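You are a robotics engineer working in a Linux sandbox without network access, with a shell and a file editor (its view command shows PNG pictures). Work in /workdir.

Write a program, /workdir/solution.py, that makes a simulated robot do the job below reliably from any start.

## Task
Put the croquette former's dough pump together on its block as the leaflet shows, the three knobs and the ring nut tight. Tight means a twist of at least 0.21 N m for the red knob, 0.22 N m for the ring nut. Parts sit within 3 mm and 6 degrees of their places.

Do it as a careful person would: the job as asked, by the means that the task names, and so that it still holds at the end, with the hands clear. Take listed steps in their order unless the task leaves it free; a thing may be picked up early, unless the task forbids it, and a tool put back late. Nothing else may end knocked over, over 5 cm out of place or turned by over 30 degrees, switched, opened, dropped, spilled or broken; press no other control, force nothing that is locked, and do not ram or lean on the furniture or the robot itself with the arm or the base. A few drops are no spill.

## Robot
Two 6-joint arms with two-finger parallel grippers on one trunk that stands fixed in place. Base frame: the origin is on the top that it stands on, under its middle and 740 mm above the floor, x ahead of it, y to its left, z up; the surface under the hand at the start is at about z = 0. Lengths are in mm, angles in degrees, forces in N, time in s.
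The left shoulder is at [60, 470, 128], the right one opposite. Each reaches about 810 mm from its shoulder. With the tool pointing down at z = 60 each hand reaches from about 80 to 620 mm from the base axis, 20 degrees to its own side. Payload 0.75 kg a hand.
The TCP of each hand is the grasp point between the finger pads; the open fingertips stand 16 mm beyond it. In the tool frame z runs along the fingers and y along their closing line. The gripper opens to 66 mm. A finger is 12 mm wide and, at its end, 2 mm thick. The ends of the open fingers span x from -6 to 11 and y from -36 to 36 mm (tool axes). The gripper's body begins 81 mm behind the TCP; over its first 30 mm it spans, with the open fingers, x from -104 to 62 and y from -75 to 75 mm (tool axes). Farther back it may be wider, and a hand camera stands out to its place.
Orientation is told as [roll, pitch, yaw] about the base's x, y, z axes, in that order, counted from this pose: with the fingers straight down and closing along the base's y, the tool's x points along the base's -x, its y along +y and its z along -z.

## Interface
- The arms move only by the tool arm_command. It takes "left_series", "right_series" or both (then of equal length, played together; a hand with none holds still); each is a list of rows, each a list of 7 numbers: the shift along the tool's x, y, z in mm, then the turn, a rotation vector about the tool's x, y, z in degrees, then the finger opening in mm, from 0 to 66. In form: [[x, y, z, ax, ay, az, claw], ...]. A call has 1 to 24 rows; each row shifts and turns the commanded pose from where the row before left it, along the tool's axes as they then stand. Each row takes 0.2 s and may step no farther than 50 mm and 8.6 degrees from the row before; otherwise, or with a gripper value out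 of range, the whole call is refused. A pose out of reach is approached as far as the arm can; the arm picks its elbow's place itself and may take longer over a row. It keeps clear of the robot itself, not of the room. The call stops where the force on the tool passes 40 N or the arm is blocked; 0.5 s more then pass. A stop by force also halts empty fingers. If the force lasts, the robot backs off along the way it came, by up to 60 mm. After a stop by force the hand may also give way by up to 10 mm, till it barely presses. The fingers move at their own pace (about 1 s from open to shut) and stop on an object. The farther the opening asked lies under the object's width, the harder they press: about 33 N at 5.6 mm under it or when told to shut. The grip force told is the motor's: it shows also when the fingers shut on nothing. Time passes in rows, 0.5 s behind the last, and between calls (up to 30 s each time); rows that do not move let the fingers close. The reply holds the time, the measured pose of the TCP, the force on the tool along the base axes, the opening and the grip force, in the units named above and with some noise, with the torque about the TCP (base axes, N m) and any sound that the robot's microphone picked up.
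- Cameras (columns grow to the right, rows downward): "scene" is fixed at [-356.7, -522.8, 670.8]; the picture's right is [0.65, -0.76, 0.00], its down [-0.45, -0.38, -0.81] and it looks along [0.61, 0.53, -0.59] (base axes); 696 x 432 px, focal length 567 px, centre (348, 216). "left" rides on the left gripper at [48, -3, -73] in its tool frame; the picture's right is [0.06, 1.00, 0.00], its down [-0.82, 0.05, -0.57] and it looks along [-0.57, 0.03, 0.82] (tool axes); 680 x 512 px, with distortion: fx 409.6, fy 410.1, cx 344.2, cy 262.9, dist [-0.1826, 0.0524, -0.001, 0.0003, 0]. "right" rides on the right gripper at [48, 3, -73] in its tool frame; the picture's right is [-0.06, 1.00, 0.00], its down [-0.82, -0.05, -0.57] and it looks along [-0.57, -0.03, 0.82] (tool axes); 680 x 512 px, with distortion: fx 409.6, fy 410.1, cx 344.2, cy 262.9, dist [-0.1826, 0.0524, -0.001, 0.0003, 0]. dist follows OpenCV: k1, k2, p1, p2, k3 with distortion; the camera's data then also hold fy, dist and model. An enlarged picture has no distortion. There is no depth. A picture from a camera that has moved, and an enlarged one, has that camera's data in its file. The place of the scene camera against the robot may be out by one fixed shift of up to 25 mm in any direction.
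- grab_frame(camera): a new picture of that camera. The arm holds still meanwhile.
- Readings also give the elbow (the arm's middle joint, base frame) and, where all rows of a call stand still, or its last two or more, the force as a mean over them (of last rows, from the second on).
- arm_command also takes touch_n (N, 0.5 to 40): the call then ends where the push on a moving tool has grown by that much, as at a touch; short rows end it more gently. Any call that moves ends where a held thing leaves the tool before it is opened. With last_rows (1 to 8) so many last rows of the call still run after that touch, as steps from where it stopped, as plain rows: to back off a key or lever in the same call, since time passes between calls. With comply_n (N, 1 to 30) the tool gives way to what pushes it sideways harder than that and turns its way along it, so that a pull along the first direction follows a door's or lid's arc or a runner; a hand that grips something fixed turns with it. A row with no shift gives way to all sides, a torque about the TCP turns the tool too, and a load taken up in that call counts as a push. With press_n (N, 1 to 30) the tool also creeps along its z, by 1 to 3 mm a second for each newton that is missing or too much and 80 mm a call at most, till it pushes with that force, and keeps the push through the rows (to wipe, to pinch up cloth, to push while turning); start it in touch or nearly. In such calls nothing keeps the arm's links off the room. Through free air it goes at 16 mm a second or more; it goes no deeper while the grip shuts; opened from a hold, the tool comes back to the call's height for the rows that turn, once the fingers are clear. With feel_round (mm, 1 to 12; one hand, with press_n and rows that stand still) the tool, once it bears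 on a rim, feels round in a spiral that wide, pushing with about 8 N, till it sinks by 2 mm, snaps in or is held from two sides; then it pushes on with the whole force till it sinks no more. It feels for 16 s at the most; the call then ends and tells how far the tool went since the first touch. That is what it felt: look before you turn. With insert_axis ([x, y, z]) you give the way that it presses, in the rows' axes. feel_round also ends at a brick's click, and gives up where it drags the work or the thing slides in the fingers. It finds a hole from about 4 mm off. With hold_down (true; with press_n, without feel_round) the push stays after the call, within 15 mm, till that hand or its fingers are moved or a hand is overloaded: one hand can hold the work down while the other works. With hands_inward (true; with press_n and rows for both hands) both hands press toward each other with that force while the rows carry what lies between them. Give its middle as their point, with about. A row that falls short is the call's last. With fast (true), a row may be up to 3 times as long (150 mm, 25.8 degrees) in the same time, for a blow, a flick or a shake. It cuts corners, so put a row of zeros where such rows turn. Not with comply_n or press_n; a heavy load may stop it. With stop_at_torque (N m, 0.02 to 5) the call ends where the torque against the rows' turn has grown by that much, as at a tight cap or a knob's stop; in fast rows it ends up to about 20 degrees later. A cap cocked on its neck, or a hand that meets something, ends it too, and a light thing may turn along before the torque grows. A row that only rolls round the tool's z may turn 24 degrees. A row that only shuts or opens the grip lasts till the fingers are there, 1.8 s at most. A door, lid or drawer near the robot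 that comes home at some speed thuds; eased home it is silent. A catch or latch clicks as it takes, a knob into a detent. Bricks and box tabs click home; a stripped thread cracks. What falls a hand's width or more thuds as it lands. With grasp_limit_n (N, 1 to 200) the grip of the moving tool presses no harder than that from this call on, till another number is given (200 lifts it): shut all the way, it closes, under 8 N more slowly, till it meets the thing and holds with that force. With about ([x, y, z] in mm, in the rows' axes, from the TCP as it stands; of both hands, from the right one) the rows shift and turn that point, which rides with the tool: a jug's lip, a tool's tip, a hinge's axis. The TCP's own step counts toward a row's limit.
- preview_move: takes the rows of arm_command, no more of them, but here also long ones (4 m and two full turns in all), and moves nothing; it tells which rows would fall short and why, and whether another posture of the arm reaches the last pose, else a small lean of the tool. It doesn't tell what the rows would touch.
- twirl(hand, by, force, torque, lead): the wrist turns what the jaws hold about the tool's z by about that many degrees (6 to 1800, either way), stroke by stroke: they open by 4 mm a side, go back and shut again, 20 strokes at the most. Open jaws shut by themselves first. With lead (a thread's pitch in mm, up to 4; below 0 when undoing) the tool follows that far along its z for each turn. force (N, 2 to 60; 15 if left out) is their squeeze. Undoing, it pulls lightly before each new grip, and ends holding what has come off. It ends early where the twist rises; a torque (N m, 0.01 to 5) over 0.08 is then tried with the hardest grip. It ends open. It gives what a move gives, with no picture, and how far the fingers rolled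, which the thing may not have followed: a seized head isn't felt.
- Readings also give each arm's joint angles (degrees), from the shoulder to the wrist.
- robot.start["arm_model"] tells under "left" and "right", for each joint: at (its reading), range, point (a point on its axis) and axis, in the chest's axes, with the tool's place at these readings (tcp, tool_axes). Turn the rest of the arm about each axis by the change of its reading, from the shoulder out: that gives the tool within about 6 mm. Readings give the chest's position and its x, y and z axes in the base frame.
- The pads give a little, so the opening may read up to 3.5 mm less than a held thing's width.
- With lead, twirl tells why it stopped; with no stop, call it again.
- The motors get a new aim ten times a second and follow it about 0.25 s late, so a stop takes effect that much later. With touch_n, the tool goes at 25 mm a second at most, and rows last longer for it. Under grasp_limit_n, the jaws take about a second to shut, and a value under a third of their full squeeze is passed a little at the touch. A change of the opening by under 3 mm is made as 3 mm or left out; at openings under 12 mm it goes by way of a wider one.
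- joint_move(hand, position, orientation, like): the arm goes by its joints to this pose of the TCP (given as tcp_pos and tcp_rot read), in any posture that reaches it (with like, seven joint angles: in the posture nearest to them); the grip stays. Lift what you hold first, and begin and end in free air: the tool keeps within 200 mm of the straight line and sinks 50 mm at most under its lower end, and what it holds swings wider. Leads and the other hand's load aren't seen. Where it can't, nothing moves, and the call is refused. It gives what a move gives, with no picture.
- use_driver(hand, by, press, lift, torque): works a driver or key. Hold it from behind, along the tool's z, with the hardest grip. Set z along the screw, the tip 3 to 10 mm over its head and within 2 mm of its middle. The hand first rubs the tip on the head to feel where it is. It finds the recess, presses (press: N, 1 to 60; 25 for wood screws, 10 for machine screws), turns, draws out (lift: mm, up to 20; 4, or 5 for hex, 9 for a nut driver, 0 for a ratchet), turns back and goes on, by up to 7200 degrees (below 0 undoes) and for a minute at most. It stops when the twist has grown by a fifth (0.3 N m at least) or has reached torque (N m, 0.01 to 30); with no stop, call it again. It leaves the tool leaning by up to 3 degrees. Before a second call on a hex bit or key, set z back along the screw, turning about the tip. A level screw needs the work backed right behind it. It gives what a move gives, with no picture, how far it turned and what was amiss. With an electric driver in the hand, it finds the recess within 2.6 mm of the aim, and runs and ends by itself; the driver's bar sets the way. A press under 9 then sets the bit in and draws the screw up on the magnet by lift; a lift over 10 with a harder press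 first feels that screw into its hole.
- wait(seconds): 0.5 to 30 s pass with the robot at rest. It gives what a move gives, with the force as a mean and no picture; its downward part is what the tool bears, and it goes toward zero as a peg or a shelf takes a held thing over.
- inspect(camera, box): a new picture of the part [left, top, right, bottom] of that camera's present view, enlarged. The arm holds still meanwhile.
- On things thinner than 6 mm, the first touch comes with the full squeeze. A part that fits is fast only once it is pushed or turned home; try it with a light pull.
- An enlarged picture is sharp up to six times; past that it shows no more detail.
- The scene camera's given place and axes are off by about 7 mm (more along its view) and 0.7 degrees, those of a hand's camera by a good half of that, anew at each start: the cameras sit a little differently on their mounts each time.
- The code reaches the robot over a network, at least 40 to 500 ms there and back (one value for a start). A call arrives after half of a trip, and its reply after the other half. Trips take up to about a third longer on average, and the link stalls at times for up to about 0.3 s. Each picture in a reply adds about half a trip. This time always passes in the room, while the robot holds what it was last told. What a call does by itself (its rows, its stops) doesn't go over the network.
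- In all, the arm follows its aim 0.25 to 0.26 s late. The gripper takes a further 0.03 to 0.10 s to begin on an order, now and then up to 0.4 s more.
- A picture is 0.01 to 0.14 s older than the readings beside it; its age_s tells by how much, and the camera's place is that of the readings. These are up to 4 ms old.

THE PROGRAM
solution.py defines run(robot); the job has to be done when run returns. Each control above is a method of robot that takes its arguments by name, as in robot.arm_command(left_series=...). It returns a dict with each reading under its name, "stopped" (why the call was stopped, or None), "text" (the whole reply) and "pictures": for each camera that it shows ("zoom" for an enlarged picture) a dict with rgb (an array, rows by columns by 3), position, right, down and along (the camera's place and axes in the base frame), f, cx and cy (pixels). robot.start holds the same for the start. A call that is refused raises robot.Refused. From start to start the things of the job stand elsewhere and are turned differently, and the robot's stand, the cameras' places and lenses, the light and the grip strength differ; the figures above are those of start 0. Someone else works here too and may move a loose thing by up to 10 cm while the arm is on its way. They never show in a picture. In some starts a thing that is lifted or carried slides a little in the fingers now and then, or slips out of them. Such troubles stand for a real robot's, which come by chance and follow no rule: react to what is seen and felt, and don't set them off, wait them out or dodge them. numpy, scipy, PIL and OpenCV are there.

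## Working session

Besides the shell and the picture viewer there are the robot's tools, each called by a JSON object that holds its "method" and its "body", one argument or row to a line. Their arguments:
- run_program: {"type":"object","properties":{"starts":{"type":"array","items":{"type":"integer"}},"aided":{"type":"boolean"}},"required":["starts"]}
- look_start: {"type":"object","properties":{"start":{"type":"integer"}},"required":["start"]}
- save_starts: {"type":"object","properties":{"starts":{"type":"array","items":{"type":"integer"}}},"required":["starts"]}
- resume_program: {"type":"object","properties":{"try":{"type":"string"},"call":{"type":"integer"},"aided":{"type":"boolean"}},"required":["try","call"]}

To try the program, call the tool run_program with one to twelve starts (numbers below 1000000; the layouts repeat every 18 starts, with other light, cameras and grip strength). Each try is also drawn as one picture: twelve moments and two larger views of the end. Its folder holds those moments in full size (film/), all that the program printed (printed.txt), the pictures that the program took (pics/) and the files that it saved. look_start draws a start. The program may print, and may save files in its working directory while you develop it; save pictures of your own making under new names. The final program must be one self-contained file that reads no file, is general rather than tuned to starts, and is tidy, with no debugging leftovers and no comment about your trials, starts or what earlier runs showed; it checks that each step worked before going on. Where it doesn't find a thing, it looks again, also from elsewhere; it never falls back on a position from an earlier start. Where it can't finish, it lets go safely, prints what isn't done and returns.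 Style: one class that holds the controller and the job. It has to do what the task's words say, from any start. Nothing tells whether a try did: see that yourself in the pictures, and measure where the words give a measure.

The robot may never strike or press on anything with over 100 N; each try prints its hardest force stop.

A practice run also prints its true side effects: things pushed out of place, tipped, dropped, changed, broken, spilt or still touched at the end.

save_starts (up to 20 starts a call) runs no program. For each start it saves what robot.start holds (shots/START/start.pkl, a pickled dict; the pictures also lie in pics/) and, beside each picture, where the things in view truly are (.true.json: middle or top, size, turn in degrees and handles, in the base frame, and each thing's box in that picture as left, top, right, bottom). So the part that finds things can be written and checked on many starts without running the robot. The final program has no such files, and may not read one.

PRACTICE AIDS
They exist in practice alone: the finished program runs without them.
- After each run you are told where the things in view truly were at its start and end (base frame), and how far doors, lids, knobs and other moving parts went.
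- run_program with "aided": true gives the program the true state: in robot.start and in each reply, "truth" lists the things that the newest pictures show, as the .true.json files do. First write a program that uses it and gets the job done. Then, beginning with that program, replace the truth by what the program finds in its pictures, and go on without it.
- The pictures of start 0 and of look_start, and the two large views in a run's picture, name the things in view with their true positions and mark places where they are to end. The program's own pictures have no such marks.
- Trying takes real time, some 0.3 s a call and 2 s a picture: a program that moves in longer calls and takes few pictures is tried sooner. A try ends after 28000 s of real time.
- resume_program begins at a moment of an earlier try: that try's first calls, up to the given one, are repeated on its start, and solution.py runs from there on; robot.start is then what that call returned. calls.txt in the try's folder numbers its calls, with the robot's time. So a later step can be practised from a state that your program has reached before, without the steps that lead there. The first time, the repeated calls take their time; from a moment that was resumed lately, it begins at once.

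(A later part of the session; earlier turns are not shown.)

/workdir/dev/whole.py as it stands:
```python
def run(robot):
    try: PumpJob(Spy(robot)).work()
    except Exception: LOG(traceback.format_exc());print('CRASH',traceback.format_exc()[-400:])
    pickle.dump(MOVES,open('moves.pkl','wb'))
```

```bash
cd /workdir && grep spotted runs/016_start3/out.txt | cut -c1-80; n=$(grep -n -m1 "SETBACK" runs/016_start2/out.txt | cut -d: -f1); sed -n "$((n-22)),$((n+175))p" runs/016_start2/out.txt | grep -v -E "picture|STATE|preview" | cut -c1-190
```

```text
[38 80s] spotted shaft block [ 379.82 -132.85] True
[38 80s] spotted cover [262.07 325.55] True
[38 80s] spotted knob [433.3  160.64] True
[38 80s] spotted knob [454.15  93.85] True
[38 80s] spotted seal [460.27 -58.95] True
[38 80s] spotted knob [396.6   62.49] True
[38 80s] spotted filling tube [408.49 270.23] True
[38 80s] spotted nozzle [ 391.82 -294.25] True
[38 80s] spotted gear [ 479.58 -242.62] True
[38 80s] spotted gear [ 204.27 -203.55] True
[40 104s] chosen shaft right cost 0.9 60 0 60.0 [ 192.9  -249.14    4.  ] [314.45  20.74   4.  ]
[41 108s] move right [ 194.37 -246.34   87.99] err [ 0.22  0.63  0.99  0.13 -0.24  0.24] F [1.0, 0.5, -0.3] w 25.9
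[42 108s] examine shaft block 0.97 123 [ 0.29 -0.33  0.43  0.12 -0.11 -0.02]
[42 108s]   truth shaft block in block [-104.47 -224.8    10.  ] [0.0, 20.0] yaw -122.0 tilt 0 est-true [ 0.29 -0.05  0.43] est tilt 0.2
[42 108s] examine shaft 0.70 129 [-0.11  0.06 -0.53 -0.11  0.17  0.01]
[42 108s]   truth shaft in block [-120.5  -249.78   28.  ] [4.0, 51.0] yaw -122.0 tilt 0 est-true [ 0.19 -0.35 -0.68] est tilt 0.1
[43 111s] move right [ 195.41 -246.19   49.44] err [ 1.1   1.06 -0.38  0.08  0.08 -0.28] F [-1.0, 1.6, 0.5] w 25.9
[44 112s] move right [ 194.55 -246.21   45.84] err [ 0.24  1.04 -0.98  0.16  0.02 -0.21] F [0.9, 0.7, 0.0] w 25.9
[45 114s] move right [ 194.32 -247.     45.92] err [-0.    0.25 -0.9  -0.06  0.03  0.1 ] F [0.4, 1.3, -0.9] w 25.9
[46 115s] fingers 0 8.6
[47 118s] move right [ 193.16 -247.17   67.8 ] err [-0.89 -0.58 -0.14  0.18  0.12 -0.18] F [-0.4, 0.0, -0.6] w 8.6
[48 122s] move right [315.79  23.03  72.3 ] err [ 0.03 -0.07 -0.8  -0.26  0.06 -0.28] F [0.4, 0.2, -0.6] w 8.6
[49 122s] load shaft 0.77 60 [ 0.5   0.66  0.83 -0.09  0.72  0.4 ]
[49 122s]   truth shaft in block [-1.09 21.04 54.  ] [30.0, 77.0] yaw -123.0 tilt 0 est-true [ 1.46  0.58 -1.55] est tilt 0.8
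[49 122s] block here 0.94 272 [ 0.59  0.25  0.43  0.02 -0.07 -0.03]
[49 122s] miss [-0.35  0.59  3.51 -0.7   0.4  -0.25]
[50 125s] move right [315.94  23.95  62.96] err [-0.85  0.94 -4.45 -0.22  0.41  0.23] F [0.6, 2.6, 0.0] w 8.6
[51 127s] move right [316.12  22.64  66.05] err [-0.67 -0.37 -1.36 -0.07  0.1  -0.08] F [-0.4, -1.8, -1.5] w 8.6
[52 128s] move right [317.46  25.51  70.2 ] err [ 0.67  2.5   2.79  0.62 -0.3  -0.08] F [2.4, 3.1, 0.1] w 8.6
[53 130s] move right [315.29  20.66  63.32] err [-1.5  -2.35 -4.09 -0.5   0.34  0.22] F [0.3, 1.2, -1.0] w 8.6
[53 130s] SETBACK the right hand is in touch with something
[54 135s] move right [ 194.76 -245.41   78.15] err [-0.15  1.97  4.36  0.52 -0.27 -0.17] F [0.8, 1.8, 0.2] w 8.6
[55 136s] move right [ 195.03 -248.1    70.2 ] err [ 0.13 -0.72  0.41 -0.05  0.13 -0.1 ] F [-0.3, 0.7, -1.7] w 8.6
[56 136s] load shaft 0.89 71 [ 0.26  0.11 -0.3  -0.23 -0.01 -0.35]
[56 136s]   truth shaft in block [-120.51 -251.78   52.  ] [28.0, 75.0] yaw -123.0 tilt 1 est-true [ 1.    1.36 -0.94] est tilt 0.4
[56 136s] miss [ 0.67 -0.26  2.74  0.1   0.32 -0.06]
[57 139s] move right [ 195.97 -246.65   67.08] err [ 0.99  0.47  0.58  0.05  0.09 -0.02] F [0.7, 0.8, -0.3] w 8.6
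[58 140s] move right [ 195.46 -246.15   68.  ] err [ 0.48  0.97  1.51  0.31 -0.05 -0.12] F [-0.2, 0.5, 0.1] w 8.6
[59 142s] move right [ 195.12 -247.45   66.25] err [ 0.14 -0.33 -0.25 -0.23  0.02 -0.02] F [1.1, 1.3, -0.7] w 8.6
[60 144s] push right [ 194.35 -246.47   59.08] err [-0.63  0.65 -0.42  0.08  0.14  0.34] F [0.3, -0.1, 1.3] w 8.6
[60 144s] to go 12.6 of 13.0 [-0.72  0.7 ]
[61 146s] push right [ 195.27 -247.43   51.37] err [ 0.29 -0.3  -0.13  0.19 -0.07  0.09] F [-0.5, 0.4, 2.4] w 8.6
[61 146s] to go 4.9 of 5.0 [ 0.34 -0.17]
[62 148s] push right [ 195.15 -246.26   45.75] err [ 0.17  0.86  2.26  0.17 -0.08 -0.05] F [-0.8, -2.1, 12.6] w 8.6
[62 148s] to go -0.8 of -3.0 [0.23 0.99]
[63 150s] fingers 20 20.5
[64 152s] move right [ 193.48 -247.3    78.73] err [-1.08 -1.64  1.06  0.14 -0.15 -0.11] F [-0.2, -1.4, 0.4] w 20.5
[65 152s] chosen shaft right cost 1.0 60 0 60.0 [ 193.07 -249.42    3.82] [314.45  20.74   4.  ]
[66 155s] move right [ 195.53 -246.24   87.42] err [ 1.22  1.01  0.59  0.32 -0.12  0.04] F [1.0, -0.4, 1.0] w 26.6
[67 155s] examine shaft block 0.98 130 [ 0.24  0.09  0.34 -0.02 -0.04  0.01]
[67 155s]   truth shaft block in block [-104.47 -224.8    10.  ] [0.0, 20.0] yaw -122.0 tilt 0 est-true [0.52 0.05 0.77] est tilt 0.2
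[67 155s] examine shaft 0.72 134 [ 0.23  0.29 -0.39  0.05  0.2   0.03]
[67 155s]   truth shaft in block [-119.5  -249.78   28.  ] [4.0, 51.0] yaw -124.0 tilt 0 est-true [-0.22 -0.09 -0.21] est tilt 0.2
[68 158s] move right [ 192.33 -248.65   48.41] err [-2.57 -1.72 -1.88 -0.27  0.28 -0.08] F [0.0, -0.6, -1.1] w 26.6
[69 160s] move right [ 194.79 -245.51   48.22] err [-0.12  1.42  0.94 -0.02 -0.1   0.21] F [-0.2, 0.0, -0.5] w 26.6
[70 161s] move right [ 195.34 -245.7    48.15] err [ 0.43  1.23  0.86  0.16  0.02 -0.09] F [0.8, 0.3, -0.5] w 26.6
[71 163s] move right [ 196.   -246.92   47.81] err [ 1.1   0.01  0.53 -0.07 -0.19  0.01] F [0.3, 0.5, 0.4] w 26.6
[72 164s] move right [ 195.62 -246.72   47.53] err [ 0.71  0.21  0.24  0.07 -0.17  0.41] F [0.7, 0.1, 0.4] w 26.6
[73 166s] fingers 0 8.6
[74 168s] move right [ 196.26 -246.42   69.08] err [ 0.44  0.2  -0.44  0.22 -0.02 -0.18] F [-0.2, 0.4, -0.4] w 8.6
[75 172s] move right [314.27  22.15  71.19] err [-1.59 -1.38 -3.05 -0.3   0.15 -0.1 ] F [-2.3, -3.9, -2.3] w 8.6
[76 172s] load shaft 0.77 65 [0.33 0.57 1.34 0.15 0.62 0.48]
[76 172s]   truth shaft in block [-3.09 19.04 52.  ] [28.0, 75.0] yaw -124.0 tilt 1 est-true [ 1.9   0.66 -1.46] est tilt 0.9
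[76 172s] block here 0.95 267 [ 0.68  0.14  0.7   0.   -0.08 -0.05]
[76 172s] miss [-2.03 -1.3   1.34 -0.88  0.44 -0.13]
[77 175s] move right [318.84  23.21  67.56] err [ 1.85  0.01 -1.76  0.01 -0.01 -0.16] F [2.2, 4.1, 0.5] w 8.6
[78 176s] move right [317.03  23.23  66.14] err [ 0.03  0.03 -3.18 -0.25  0.14 -0.06] F [1.5, 3.1, -0.5] w 8.6
[79 178s] move right [316.11  22.84  69.75] err [-0.89 -0.36  0.43 -0.2   0.23 -0.14] F [-2.1, -4.5, -1.6] w 8.6
[80 179s] move right [316.73  23.92  71.67] err [-0.27  0.73  2.35  0.06  0.08 -0.14] F [0.8, 1.0, 0.6] w 8.6
[81 181s] push right [316.75  23.04  58.54] err [-0.25 -0.16 -3.77 -0.16  0.08  0.2 ] F [1.3, 3.0, 0.5] w 8.6
[81 181s] to go 9.2 of 13.0 [-0.3  -0.29]
[82 183s] push right [316.47  23.25  51.87] err [-0.52  0.06 -2.45  0.06  0.06  0.15] F [0.6, 1.6, 0.6] w 8.6
[82 183s] to go 2.5 of 5.0 [-0.56  0.1 ]
[83 185s] push right [316.49  22.96  47.46] err [-0.51 -0.24  1.15  0.06  0.05  0.13] F [-0.6, -1.8, 6.0] w 8.6
[83 185s] to go -1.9 of -3.0 [-0.55 -0.2 ]
[84 186s] fingers 20 20.5
[85 189s] move right [316.3   22.52  77.97] err [-0.29 -0.43 -1.5  -0.08  0.07  0.06] F [-1.7, -4.3, -2.0] w 20.5
[86 189s] in pump shaft 0.73 137 [ 0.89  0.04 -0.57 -0.16 -0.06  0.49]
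[86 189s]   truth shaft in block [-0.09 20.04 28.  ] [4.0, 51.0] yaw -124.0 tilt 0 est-true [ 0.96  0.57 -1.07] est tilt 0.2
[87 189s] chosen shaft right cost 1.1 60 0 60.0 [ 225.19 -198.56    4.  ] [314.29 -20.26   4.  ]
[88 193s] move right [ 227.47 -199.29   88.21] err [ 1.03 -2.89  1.21 -0.01  0.08  0.08] F [-0.6, -0.7, 0.6] w 26.6
[89 193s] examine shaft block 1.00 80 [-0.15 -0.02  0.26  0.07 -0.04  0.15]
[89 193s]   truth shaft block in block [-104.47 -224.8    10.  ] [0.0, 20.0] yaw -122.0 tilt 0 est-true [0.36 0.02 1.03] est tilt 0.3
[89 193s] examine shaft 0.77 143 [ 0.07  0.11 -0.63 -0.06  0.08  0.02]
[89 193s]   truth shaft in block [ -88.43 -199.83   28.  ] [4.0, 51.0] yaw -122.0 tilt 0 est-true [0.35 0.52 0.03] est tilt 0.2
[90 196s] move right [ 227.29 -196.32   51.07] err [ 0.48  0.19  0.54  0.02  0.16 -0.12] F [-0.6, 0.1, 0.3] w 26.6
[91 198s] move right [ 227.05 -195.84   48.19] err [ 0.24  0.67  0.66  0.32  0.08 -0.14] F [0.6, -0.2, 0.0] w 26.6
[92 199s] move right [ 227.4  -197.15   47.85] err [ 0.59 -0.64  0.32 -0.08 -0.03  0.07] F [-0.6, 0.2, -0.6] w 26.6
[93 201s] move right [ 227.54 -196.34   47.67] err [ 0.73  0.17  0.14  0.1   0.09 -0.04] F [-1.5, -1.6, 0.2] w 26.6
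[94 202s] fingers 0 8.6
[95 205s] move right [ 228.01 -194.97   69.81] err [ 0.95  0.96  0.03  0.03 -0.16  0.12] F [0.8, 0.4, 0.1] w 8.6
[96 209s] move right [314.71 -18.57  72.02] err [-1.26 -0.95 -2.12 -0.22  0.25 -0.03] F [1.0, 0.5, -1.0] w 8.6
[97 209s] load shaft 0.76 63 [ 0.75  0.44  0.75  0.2   0.56 -0.  ]
[97 209s]   truth shaft in block [ -2.15 -20.96  52.  ] [28.0, 75.0] yaw -122.0 tilt 0 est-true [ 1.35  0.33 -0.44] est tilt 0.6
[97 209s] block here 0.91 320 [ 0.41 -0.16  0.53 -0.09 -0.05  0.07]
[97 209s] miss [-1.3  -0.22  2.5  -0.5   0.22 -0.02]
[98 211s] move right [315.86 -17.59  68.15] err [-1.17  0.14 -0.33 -0.16 -0.04  0.02] F [-0.9, -1.9, -1.0] w 8.6
[99 213s] move right [317.17 -17.6   69.87] err [ 0.14  0.13  1.39 -0.02 -0.01 -0.07] F [-1.1, -3.6, -0.9] w 8.6
[100 214s] move right [318.01 -16.32  69.8 ] err [ 0.98  1.41  1.32  0.38 -0.13  0.12] F [0.3, 2.6, -0.5] w 8.6
[101 216s] move right [314.83 -18.87  67.82] err [-2.2  -1.14 -0.66 -0.51  0.16  0.13] F [-2.3, -2.2, -1.6] w 8.6
[101 216s] SETBACK the right hand is in touch with something
[102 220s] move right [ 229.32 -196.96   73.55] err [ 1.5  -0.83 -1.91 -0.14  0.05 -0.15] F [-0.8, -0.3, -0.7] w 8.6
[103 220s] load shaft 0.86 75 [ 0.17  0.16 -0.33 -0.01 -0.15 -0.04]
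[103 220s]   truth shaft in block [ -86.43 -199.83   53.  ] [30.0, 77.0] yaw -122.0 tilt 0 est-true [0.24 0.27 0.48] est tilt 0.3
[103 220s] miss [ 1.93 -0.22  4.45  0.11 -0.09 -0.2 ]
[104 222s] move right [ 227.79 -194.67   68.57] err [-0.3   1.29  0.46  0.27  0.04  0.32] F [-0.1, -0.9, 0.1] w 8.6
[105 224s] move right [ 227.24 -196.86   67.13] err [-0.85 -0.91 -0.99 -0.19  0.07 -0.08] F [-0.9, -1.1, 0.1] w 8.6
[106 225s] move right [ 228.21 -194.98   67.78] err [ 0.12  0.98 -0.34  0.35 -0.01 -0.09] F [0.0, 1.8, -0.8] w 8.6
[107 227s] move right [ 228.92 -194.29   68.29] err [ 0.83  1.66  0.17  0.47 -0.2   0.01] F [1.0, 2.1, 0.0] w 8.6
[108 229s] push right [ 228.95 -195.91   61.23] err [ 0.85  0.05  0.11 -0.02 -0.05 -0.11] F [0.5, -0.4, 1.0] w 8.6
[108 229s] to go 13.1 of 13.0 [0.89 0.03]
[109 231s] push right [ 228.26 -194.62   54.65] err [0.17 1.34 1.53 0.2  0.14 0.05] F [0.4, 0.4, 1.0] w 8.6
[109 231s] to go 6.5 of 5.0 [0.07 1.49]
[110 233s] push right [ 229.17 -193.97   47.65] err [ 1.07  1.98  2.53  0.39 -0.11 -0.49] F [0.4, -0.7, 9.6] w 8.6
[110 233s] to go -0.5 of -3.0 [1.13 2.3 ]
[111 234s] fingers 20 20.5
[112 237s] move right [ 227.47 -195.01   79.79] err [-0.68 -0.37 -0.15  0.    0.01 -0.03] F [-0.8, -0.8, -0.9] w 20.5
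[113 237s] chosen shaft right cost 1.1 60 0 60.0 [ 225.56 -198.68    4.53] [314.29 -20.26   4.  ]
[114 240s] move right [ 227.06 -196.52   87.2 ] err [ 0.25 -0.   -0.33 -0.03 -0.13 -0.12] F [0.8, 0.7, -0.2] w 26.6
[115 240s] examine shaft block 1.00 76 [ 1.39  1.83  0.23  0.05 -0.06 -0.03]
[115 240s]   truth shaft block in block [-103.46 -222.8    10.  ] [0.0, 20.0] yaw -122.0 tilt 0 est-true [ 0.73 -0.16  1.26] est tilt 0.3
[115 240s] examine shaft 0.78 144 [ 0.48  0.66 -0.32  0.04  0.11 -0.  ]
[115 240s]   truth shaft in block [ -86.42 -196.83   28.  ] [4.0, 51.0] yaw -123.0 tilt 0 est-true [ 0.13 -0.17  0.61] est tilt 0.3
[116 243s] move right [ 228.22 -192.95   52.19] err [-0.4   1.21  1.09  0.29  0.01  0.18] F [-0.3, 0.1, 0.7] w 26.6
[117 245s] move right [ 228.   -194.95   47.33] err [-0.62 -0.8  -0.78 -0.34  0.13  0.18] F [0.2, 0.7, -1.0] w 26.6
[118 246s] move right [ 228.55 -193.27   48.07] err [-0.07  0.88 -0.04  0.14 -0.04  0.17] F [0.0, -0.3, -1.2] w 26.6
[119 248s] move right [ 228.43 -193.97   48.16] err [-0.19  0.18  0.05  0.   -0.07 -0.03] F [-0.4, -0.4, -0.5] w 26.6
[120 249s] fingers 0 8.6
[121 251s] move right [ 229.   -194.4    69.29] err [-0.34 -0.91 -0.77  0.04  0.06  0.01] F [1.1, 0.2, -0.7] w 8.6
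[122 256s] move right [318.01 -19.51  73.78] err [ 2.37 -1.69 -0.25 -0.12  0.13 -0.12] F [-1.5, -1.7, -0.9] w 8.6
[123 257s] move right [316.12 -18.29  70.3 ] err [ 0.48 -0.47  0.26  0.05  0.03 -0.14] F [-1.7, -2.0, -0.4] w 8.6
[124 257s] load shaft 0.81 70 [ 2.5   0.58  0.24 -0.08  3.26 -0.11]
[124 257s]   truth shaft in block [ -1.15 -21.96  50.  ] [26.0, 73.0] yaw -123.0 tilt 1 est-true [1.17 0.75 0.41] est tilt 3.2
[124 257s] block here 0.89 304 [ 0.1   0.11  0.41 -0.06 -0.06  0.08]
[124 257s] miss [-0.83 -1.93  1.51 -2.63  1.79 -0.18]
[125 260s] move right [316.75 -15.46  67.56] err [ 0.56  2.44 -3.37 -0.28  0.13  0.11] F [2.1, 3.7, 0.0] w 8.6
[126 262s] move right [315.71 -18.25  70.16] err [-0.48 -0.35 -0.76 -0.07 -0.1  -0.01] F [0.0, -1.4, -1.0] w 8.6
[127 262s] load shaft 0.82 70 [-0.18  0.03  0.54 -0.09  0.22  0.36]
[127 262s]   truth shaft in block [ -0.15 -20.96  49.  ] [26.0, 73.0] yaw -123.0 tilt 3 est-true [0.63 0.95 0.86] est tilt 0.3
[127 262s] block here 0.92 307 [ 0.11 -0.06  0.63 -0.1  -0.09  0.06]
[127 262s] miss [ 0.36  0.44  0.7  -0.16  0.09 -0.06]
[128 264s] move right [316.24 -17.06  69.89] err [ 0.33  1.27  1.2   0.18 -0.07 -0.03] F [1.5, 2.9, -0.7] w 8.6
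[129 265s] move right [315.13 -19.25  66.67] err [-0.79 -0.91 -2.02  0.    0.03 -0.05] F [2.0, 4.1, 0.2] w 8.6
[130 267s] move right [314.92 -19.64  66.76] err [-1.   -1.3  -1.93 -0.17  0.13 -0.04] F [-0.4, 1.3, -2.0] w 8.6
[131 268s] move right [314.91 -19.54  68.06] err [-1.01 -1.2  -0.63 -0.17  0.13 -0.03] F [-0.4, -1.2, -1.0] w 8.6
[132 270s] push right [315.26 -18.65  61.68] err [-0.65 -0.31 -0.02 -0.04  0.16 -0.06] F [-0.2, -0.6, 0.9] w 8.6
[132 270s] to go 13.0 of 13.0 [-0.78 -0.33]
[133 272s] push right [315.51 -18.75  53.36] err [-0.41 -0.41 -0.33 -0.13  0.2  -0.09] F [-0.8, -0.1, 0.9] w 8.6
[133 272s] to go 4.7 of 5.0 [-0.57 -0.51]
[134 274s] push right [315.74 -18.26  48.36] err [-0.18  0.08  2.67 -0.13  0.19 -0.01] F [-0.1, 0.2, 7.1] w 8.6
[134 274s] to go -0.3 of -3.0 [-0.32 -0.02]
[135 276s] fingers 20 20.5
[136 278s] move right [316.59 -16.76  83.11] err [ 0.95  1.6   2.95  0.36 -0.16 -0.04] F [0.9, 1.0, -0.2] w 20.5
[137 278s] in pump shaft 0.83 156 [ 0.56 -0.09 -1.21 -1.17  0.51 -1.67]
[137 278s]   truth shaft in block [ -0.15 -19.96  28.  ] [4.0, 51.0] yaw -123.0 tilt 0 est-true [ 0.92 -0.15 -1.71] est tilt 1.3
[138 278s] chosen gear right cost 1.8 45 0 60.0 [ 412.47 -184.13    0.  ] [314.29 -20.26  20.  ]
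[139 285s] move right [ 414.21 -183.96   76.97] err [-0.03 -1.59  0.97 -0.04 -0.14  0.01] F [-1.2, -1.1, -0.4] w 38.5
[140 285s] examine gear 0.77 556 [ 0.4   0.01  0.79  0.12 -0.11  0.07]
[140 285s]   truth gear in block [  99.6  -184.12   16.  ] [0.0, 32.0] yaw -32.0 tilt 0 est-true [-0.41  0.1   0.79] est tilt 0.2
[141 288s] move right [ 415.76 -181.31   40.46] err [ 1.12  1.04  0.67  0.12 -0.11 -0.06] F [0.8, 0.1, 0.4] w 38.5
[142 290s] move right [ 414.36 -182.09   36.74] err [-0.28  0.26 -0.05 -0.03  0.17 -0.07] F [-2.4, -0.7, -0.2] w 38.5
[143 292s] fingers 0 20.5
[144 293s] CUT t: 293.3 | left_gripper_width: 65.9 | right_gripper_width: 0.0 | stopped in row 6 (right hand): the held thing left the tool; the commanded pose is now the measured one
[144 293s] SETBACK the gear slipped out of the fingers
[145 295s] fingers 12.0 11.9
[146 299s] move right [ 260.06 -389.12  199.98] err [ 0.06  0.88 -0.02  0.82 -0.71  0.07] F [1.1, 0.7, 0.7] w 11.9
[147 299s] chosen gear left cost 2.0 -45 -7 -60.0 [479.37  58.52   0.  ] [314.45  20.74  20.  ]
[148 304s] move left [476.65  60.84  69.76] err [-0.34 -0.07 -6.87  0.09  0.28 -0.01] F [3.7, -4.2, 0.8] w 38.2
[149 304s] examine gear 0.82 630 [-0.24 -0.68  0.85 -0.09 -0.13  0.01]
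[149 304s]   truth gear in block [163.97  58.79  16.  ] [0.0, 32.0] yaw 14.0 tilt 0 est-true [ 0.54 -0.53  0.85] est tilt 0.2
[150 307s] move left [480.62  56.72  41.59] err [ 0.68 -0.32  0.83 -0.13  0.08  0.38] F [1.8, -1.3, 0.3] w 38.2
[151 308s] move left [479.17  55.08  38.28] err [-1.03 -1.7   0.49  0.22 -0.14 -0.19] F [-2.5, 2.1, -0.1] w 38.2
[152 310s] move left [479.61  56.31  35.27] err [-0.59 -0.47 -2.51 -0.05  0.14 -0.12] F [1.6, -1.8, -0.2] w 38.2
[153 311s] move left [479.71  56.31  38.82] err [-0.49 -0.47  1.03 -0.27 -0.07  0.08] F [3.3, -3.7, 0.6] w 38.2
[154 312s] move left [479.11  56.7   39.09] err [-1.09 -0.07  1.31 -0.05 -0.   -0.21] F [3.7, -3.2, -0.5] w 38.2
[155 314s] fingers 0 20.9
[156 316s] move left [479.31  56.92  60.05] err [ 0.3   0.02 -0.74  0.22  0.21  0.01] F [-0.2, -0.2, -1.4] w 20.9
[157 320s] move left [314.99  20.62  99.54] err [ 0.06  0.62 -0.69  0.48  0.06 -0.01] F [-1.4, 1.3, -0.9] w 20.9
[158 320s] load gear 0.72 340 [-0.28  0.73 -0.76 -0.   -0.15  0.03]
[158 320s]   truth gear in block [ 0.91 22.04 77.  ] [61.0, 93.0] yaw -1.0 tilt 1 est-true [-0.28 -0.05  0.9 ] est tilt 0.4
[158 320s] block here 0.98 393 [ 0.22  0.27  0.39  0.1  -0.15  0.08]
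[158 320s] miss [ 0.48  1.37  5.48  0.34  0.2  -0.01]
```

```bash
cd /workdir && wc -l src/*.py dev/hooks.py dev/whole.py && cat src/00_head.py src/55_misc.py src/60_arm.py
```

```text
   17 src/00_head.py
   59 src/10_geom.py
   97 src/20_shapes.py
  120 src/30_models.py
  147 src/40_vision.py
   97 src/45_find.py
  154 src/50_kin.py
   30 src/55_misc.py
  234 src/60_arm.py
  104 src/62_where.py
  137 src/65_plan.py
  217 src/70_hand.py
   81 src/80_job.py
    4 src/90_run.py
   67 dev/hooks.py
    4 dev/whole.py
 1569 total
"""Puts the croquette former's dough pump together with two arms and their hand cameras.

Lengths are in mm and angles in degrees. A pose is a 4 x 4 matrix. The motors' readings are
only roughly where the hands are, so each arm is calibrated against the pump block, and every
grasp and insertion is aimed by fitting edge models of the parts to a fresh picture.
"""
from collections import namedtuple
from functools import lru_cache, partial
from itertools import product
from types import SimpleNamespace

import cv2
import numpy as np
from numpy.linalg import inv, norm
from scipy.optimize import least_squares
from scipy.spatial.transform import Rotation



# ---------------------------------------------------------------- the robot at work

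WIDEST = 66.0
STILL = np.zeros(6)
PITCHES = (0, -7, 7, -14, 14, -21, 21, -28, 28, -35, 35, 42)
PRESS = 3.0             # how far the command goes past a seat, so that the soft arm bears on it
STROKE = (-163, 145)    # the wrist's roll between which a screwing stroke runs
PATIENCE = 6            # setbacks that one step may have

# Where the left hand looks from (position, yaw, pitch); the right one mirrors it.
SURVEY = (((190, 210, 340), 50, 30), ((410, 280, 340), -30, 0), ((270, 400, 340), -120, 30),
          ((330, 130, 340), -175, 30))
SECOND_SURVEY = (((250, 330, 330), -20, 10), ((380, 330, 330), 60, 10), ((300, 230, 330), 130, 20),
                 ((250, 200, 330), -90, 15), ((390, 150, 330), -40, 0))


class Setback(Exception):
    """A step did not work; it may be tried again."""


def new_part(kind, frame, hole=None):
    """A part in the room: hole is its place in the shaft block, home its place in the pump."""
    return SimpleNamespace(kind=kind, frame=frame, hole=hole, grip=None, origin=None, home=None, done=False)


def new_place(frame, rise, keyed=False, step=None, index=None, hole=None):
    """Where a part is let go, coming down from rise above; keyed if its turn matters there."""
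    return SimpleNamespace(frame=frame, rise=rise, keyed=keyed, step=step, index=index, hole=hole, arm=None)


class PumpJob:
    """The controller of both arms and the job that they do."""

    def __init__(self, robot):
        self.robot = robot
        self.arms = [self.new_arm(name, side) for name, side in (('left', 1), ('right', -1))]
        self.take_readings(robot.start)
        for arm in self.arms:
            arm.command = self.resting_command(arm, arm.angles)
        self.block, self.leaflet = None, None
        self.sightings, self.parts, self.missed = [], [], []

    # ------------------------------------------------------------ readings and moves

    def new_arm(self, name, side):
        start = self.robot.start
        picture = start['pictures'][name]
        mount = inv(read_pose(start, name)) @ picture_pose(picture)
        return SimpleNamespace(name=name, side=side, chain=arm_chain(start, name), given_mount=mount,
                               mount=mount, distortion=np.array(picture['dist'], float), offsets=np.zeros(6),
                               friction=np.ones(6), opening=WIDEST, held=None, parked=False)

    @staticmethod
    def set_angles(arm, reading, rough):
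        """The joints' readings are coarse, so they are refined by the pose read for the tool."""
        fine = solve_angles(arm.chain, reading, rough)
        arm.angles = rough if fine is None or np.abs(fine - rough).max() > 2 else fine
        arm.tool = forward(arm.chain, arm.angles + arm.offsets)[0]
        arm.roll = arm.chain.clockwise * arm.angles[5]

    def take_readings(self, reply):
        for arm in self.arms:
            self.set_angles(arm, read_pose(reply, arm.name), np.array(reply[f'{arm.name}_joint angles'])[JOINTS])
            arm.width = reply[f'{arm.name}_gripper_width']
            arm.twist = reply[f'{arm.name}_wrist_torque'][2]

    @staticmethod
    def resting_command(arm, angles):
        """The command that holds the arm at these angles without leaning on its joints' friction."""
        return angles + sag_and_play(arm.chain, angles)[0]

    @staticmethod
    def rows_to(arm, aim):
        """The rows that take the arm's command on to these joint angles."""
        whole = inv(forward(arm.chain, arm.command)[0]) @ forward(arm.chain, aim)[0]
        count = int(max(norm(whole[:3, 3]) / 47, norm(turn_of(whole)) / 8.1)) + 1
        aims = [forward(arm.chain, between)[0] for between in np.linspace(arm.command, aim, count + 1)]
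        arm.command = aim
        return [step_between(np.eye(4), inv(a) @ b) for a, b in zip(aims, aims[1:])]

    def play(self, arm, rows, **options):
        """Plays rows on one arm and tells whether they ran to their end; a seventh number is the opening."""
        series = [[*map(float, row), float(arm.opening)][:7] for row in rows]
        arm.opening, arm.parked = series[-1][6], False
        for first in range(0, len(series), 24):
            reply = self.robot.arm_command(**{f'{arm.name}_series': series[first:first + 24]}, **options)
            self.take_readings(reply)
            arm.force = reply[arm.name + '_force']  # dev
            cut_short = bool(reply['stopped']) or 'out of reach' in reply['text']
            if cut_short:
                LOG('CUT', ' | '.join(l for l in reply['text'].split('\n') if not any(w in l for w in ('joint', 'elbow', 'chest', '_tcp_', 'torque:', '_force:'))))  # dev
                reset = 'commanded pose is now the measured' in reply['text']
                arm.command = arm.angles if reset else self.resting_command(arm, arm.angles)
                break
        if arm.held and arm.width < arm.held.kind.width - 7:
            part, arm.held = arm.held, None
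            part.frame = arm.tool @ part.grip
            self.forget(part, 'slipped out of the fingers')
        return not cut_short

    @staticmethod
    def poses_through(arm, goals, stride):
        return [tool for leg in zip((arm.tool, *goals), goals) for tool in sweep(arm.chain, *leg, stride)]

    @staticmethod
    def joint_path(arm, poses):
        """The joint readings at which the tool passes these poses, or None if it can't."""
        path, angles = [], arm.angles + arm.offsets
        low, high = arm.chain.limits.T + arm.offsets + [[2], [-2]]
        for tool in poses:
            angles = solve_angles(arm.chain, tool, angles)
            if angles is None or (angles < low).any() or (angles > high).any():
                return None
            path.append(angles - arm.offsets)
        return path

    def rows_along(self, arm, path):
        """Rows that lead the joints along a path against their sag and friction, and each joint's last way."""
        rows, passed, way = [], arm.angles, np.zeros(6)
        for angles in path:
            moving = np.abs(angles - passed) > 0.04
            way = np.where(moving, np.sign(angles - passed), way)
            passed = np.where(moving, angles, passed)
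            sag, play = sag_and_play(arm.chain, passed)
            rows += self.rows_to(arm, passed + sag + way * play * arm.friction)
        return rows, way

    def move(self, arm, *goals, stride=40.0, free=True, **options):
        """Moves the tool through the goals; free means that it is to touch nothing."""
        path = self.joint_path(arm, self.poses_through(arm, goals, stride))
        if path is None:
            raise Setback(f'the {arm.name} arm cannot get there')
        before = arm.angles  # dev
        rows, way = self.rows_along(arm, path)
        ending = [STILL, *self.rows_to(arm, self.resting_command(arm, path[-1]))] if free else [STILL]
        arrived = self.play(arm, rows + ending, **options)
        LOG('move' if free else 'push', arm.name, arm.tool[:3, 3], 'err', step_between(goals[-1], arm.tool), 'F', arm.force, 'w', arm.width)  # dev
        MOVED(arm, before, path, way, free, len(rows))  # dev
        if free:
            if not arrived or norm(arm.tool[:3, 3] - goals[-1][:3, 3]) > 12:
                raise Setback(f'the {arm.name} arm was held up on its way')
            self.learn(arm, (arm.angles - path[-1]) * np.abs(way), way)
        return arrived

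    @staticmethod
    def learn(arm, miss, way):
        """Puts what the joints missed their goal by down to their sag and their friction, part each."""
        arm.command = arm.command + 0.35 * miss
        arm.friction = np.clip(arm.friction - 0.25 * miss * way / sag_and_play(arm.chain, arm.angles)[1], 0.4, 1.7)

    def settle(self, arm, goal, point=(0, 0, FINGERTIPS), within=0.8):
        """Trims the pose till a point of the tool is close to where the goal has it."""
        for attempt in range(5):
            miss = norm((apply(goal, point) - apply(arm.tool, point)) * (1, 1, 0.5))
            if miss < within and norm(step_between(goal, arm.tool)[3:]) < max(0.7, within):
                return
            if attempt < 4:
                self.move(arm, goal, stride=10)
        if miss > within + 2:
            raise Setback(f'the {arm.name} hand is in touch with something')

    def ease(self, arm):
        """The rows that take the push off whatever the hand bears on."""
        return self.rows_to(arm, self.resting_command(arm, arm.angles))

    def set_fingers(self, arm, opening, **options):
        self.play(arm, [*self.ease(arm), (*STILL, min(WIDEST, opening))], **options)
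        LOG('fingers', opening, arm.width)  # dev

    def roll(self, arm, angle, pause=0, **options):
        """Rolls the hand clockwise, seen from above; tells whether it got all the way."""
        count = int(abs(angle) / 23.9) + 1
        arm.command = arm.command + (0, 0, 0, 0, 0, arm.chain.clockwise * angle)
        T0, q0 = arm.tool, arm.roll  # dev
        arrived = self.play(arm, [(0, 0, 0, 0, 0, angle / count)] * count + [STILL] * pause, **options)
        LOG('roll %.0f did %.1f q6 %.0f' % (angle, arm.roll - q0, arm.roll), 'shift', arm.tool[:3, 3] - T0[:3, 3], 'M', arm.twist, 'F', arm.force, 'w', arm.width)  # dev
        return arrived

    # ------------------------------------------------------------ looking

    def look(self, arm):
        """A fresh picture from a hand, with what is needed to measure in it."""
        picture = self.robot.grab_frame(camera=arm.name)['pictures'][arm.name]
        self.set_angles(arm, picture_pose(picture) @ inv(arm.given_mount), arm.angles)
        image = cv2.GaussianBlur(np.sqrt(picture['rgb'].astype(np.float32)), (0, 0), 0.7)
        grain = max(0.03, 0.7 * np.median(norm(image[:170, 2:] - image[:170, :-2], axis=2)))
        view = SimpleNamespace(arm=arm, angles=arm.angles, image=image, grain=grain, camera=arm.mount,
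                               focal=np.array([picture['f'], picture['fy']]), distortion=arm.distortion,
                               centre=np.array([picture['cx'], picture['cy']]) - 0.5)
        fingers = [project(view, finger_shadow(arm.width, side)) for side in (-1, 1)]
        view.free = without(np.pad(np.ones(np.array(image.shape[:2]) - 8, np.float32), 4), fingers, 7)
        view.camera = arm.tool @ arm.mount
        view.rgb = picture['rgb']  # dev
        SAVE(self, view)  # dev
        return view

    @staticmethod
    def aimed_at(arm, point, distance, yaw, pitch=0.0, slant=20.0):
        """A tool pose whose camera has the point in sight, that many degrees off the fingers' direction."""
        tool = hand_pose((0, 0, 0), yaw, pitch)
        sight = turn((0, -slant, 0)) @ (0, 0, distance)
        return within_reach(arm.chain, pose(point - apply(tool, arm.mount[:3, 3] + sight), tool[:3, :3]))

    def sight_block(self, view):
        """Looks for the bare block in a view and, if it shows, calibrates with it."""
        if self.block is None:
            area, yaws = ((150, 450), (-200, 200)), range(-180, 180, 5)
        else:
            area = self.block[:2, 3:] + (-50, 50)
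            yaws = yaw_of(self.block) + np.array([-8, -4, 0, 4, 8])
        starts = search_level(view, BLOCK, BLOCK_Z, area, yaws)[:2]
        fits = [fit_shape(view, BLOCK, start, (30, 30, 30, 6, 6, 6), (14, 10, 7, 5, 3, 2, 2))
                for start in starts]
        fit = max(fits, key=lambda fit: fit.count)
        LOG('block', view.arm.name, round(fit.support, 2), fit.count, step_between(np.eye(4), fit.frame))  # dev
        if fit.support < 0.6 or fit.count < 150:
            return False
        spread = 4 * inv(fit.information + 1e-6 * np.eye(6)) + np.diag([0.4] * 3 + [0.08] * 3) ** 2
        self.sightings.append(SimpleNamespace(arm=view.arm, angles=view.angles, block=inv(view.camera) @ fit.frame,
                                              weight=inv(np.linalg.cholesky(spread))))
        self.calibrate(fit.frame if self.block is None else self.block)
        return True

    def calibrate(self, block):
        """Finds the joint offsets, camera mounts and block pose that explain all sightings best."""
        doubt = np.tile([2.0] * 6 + [4.0] * 3 + [0.4] * 3, 2)

        def misfit(values):
            self.block = upright((*values[:2], 0), values[2])
            for arm, own in zip(self.arms, values[3:].reshape(2, 12)):
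                arm.offsets, arm.mount = own[:6], nudged(arm.given_mount, own[6:])
            return np.r_[values[3:] / doubt, *(
                seen.weight @ step_between(self.block, self.camera_at(seen.arm, seen.angles) @ seen.block)
                for seen in self.sightings)]

        known = [np.r_[arm.offsets, step_between(arm.given_mount, arm.mount)] for arm in self.arms]
        best = least_squares(misfit, np.r_[block[:2, 3], yaw_of(block), *known], x_scale='jac', ftol=1e-3)
        misfit(best.x)
        LOG('calib', best.x, 'rms', np.sqrt(np.mean(best.fun[24:] ** 2)).round(2))  # dev
        for arm in self.arms:
            arm.tool = forward(arm.chain, arm.angles + arm.offsets)[0]

    @staticmethod
    def camera_at(arm, angles):
        return forward(arm.chain, angles + arm.offsets)[0] @ arm.mount

    @staticmethod
    def lookouts(arm, table):
        return [hand_pose((x, y * arm.side, z), yaw * arm.side, pitch) for (x, y, z), yaw, pitch in table]

    def look_from(self, arm, tool):
        self.make_room(arm)
        arm.opening = WIDEST
        self.travel(arm, tool)
        return self.look(arm)

    def gauge_arm(self, arm):
        """Looks at the block from several sides."""
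        for turned, pitch, distance in ((-70, 0, 230), (-35, -35, 290), (0, 0, 170), (25, -15, 240), (65, 0, 220)):
            centre = apply(self.block, (0, 20 * arm.side, 30))
            yaw = bearing_of(arm.chain, centre) + turned * arm.side
            self.sight_block(self.look_from(arm, self.aimed_at(arm, centre, distance, yaw, pitch)))
```

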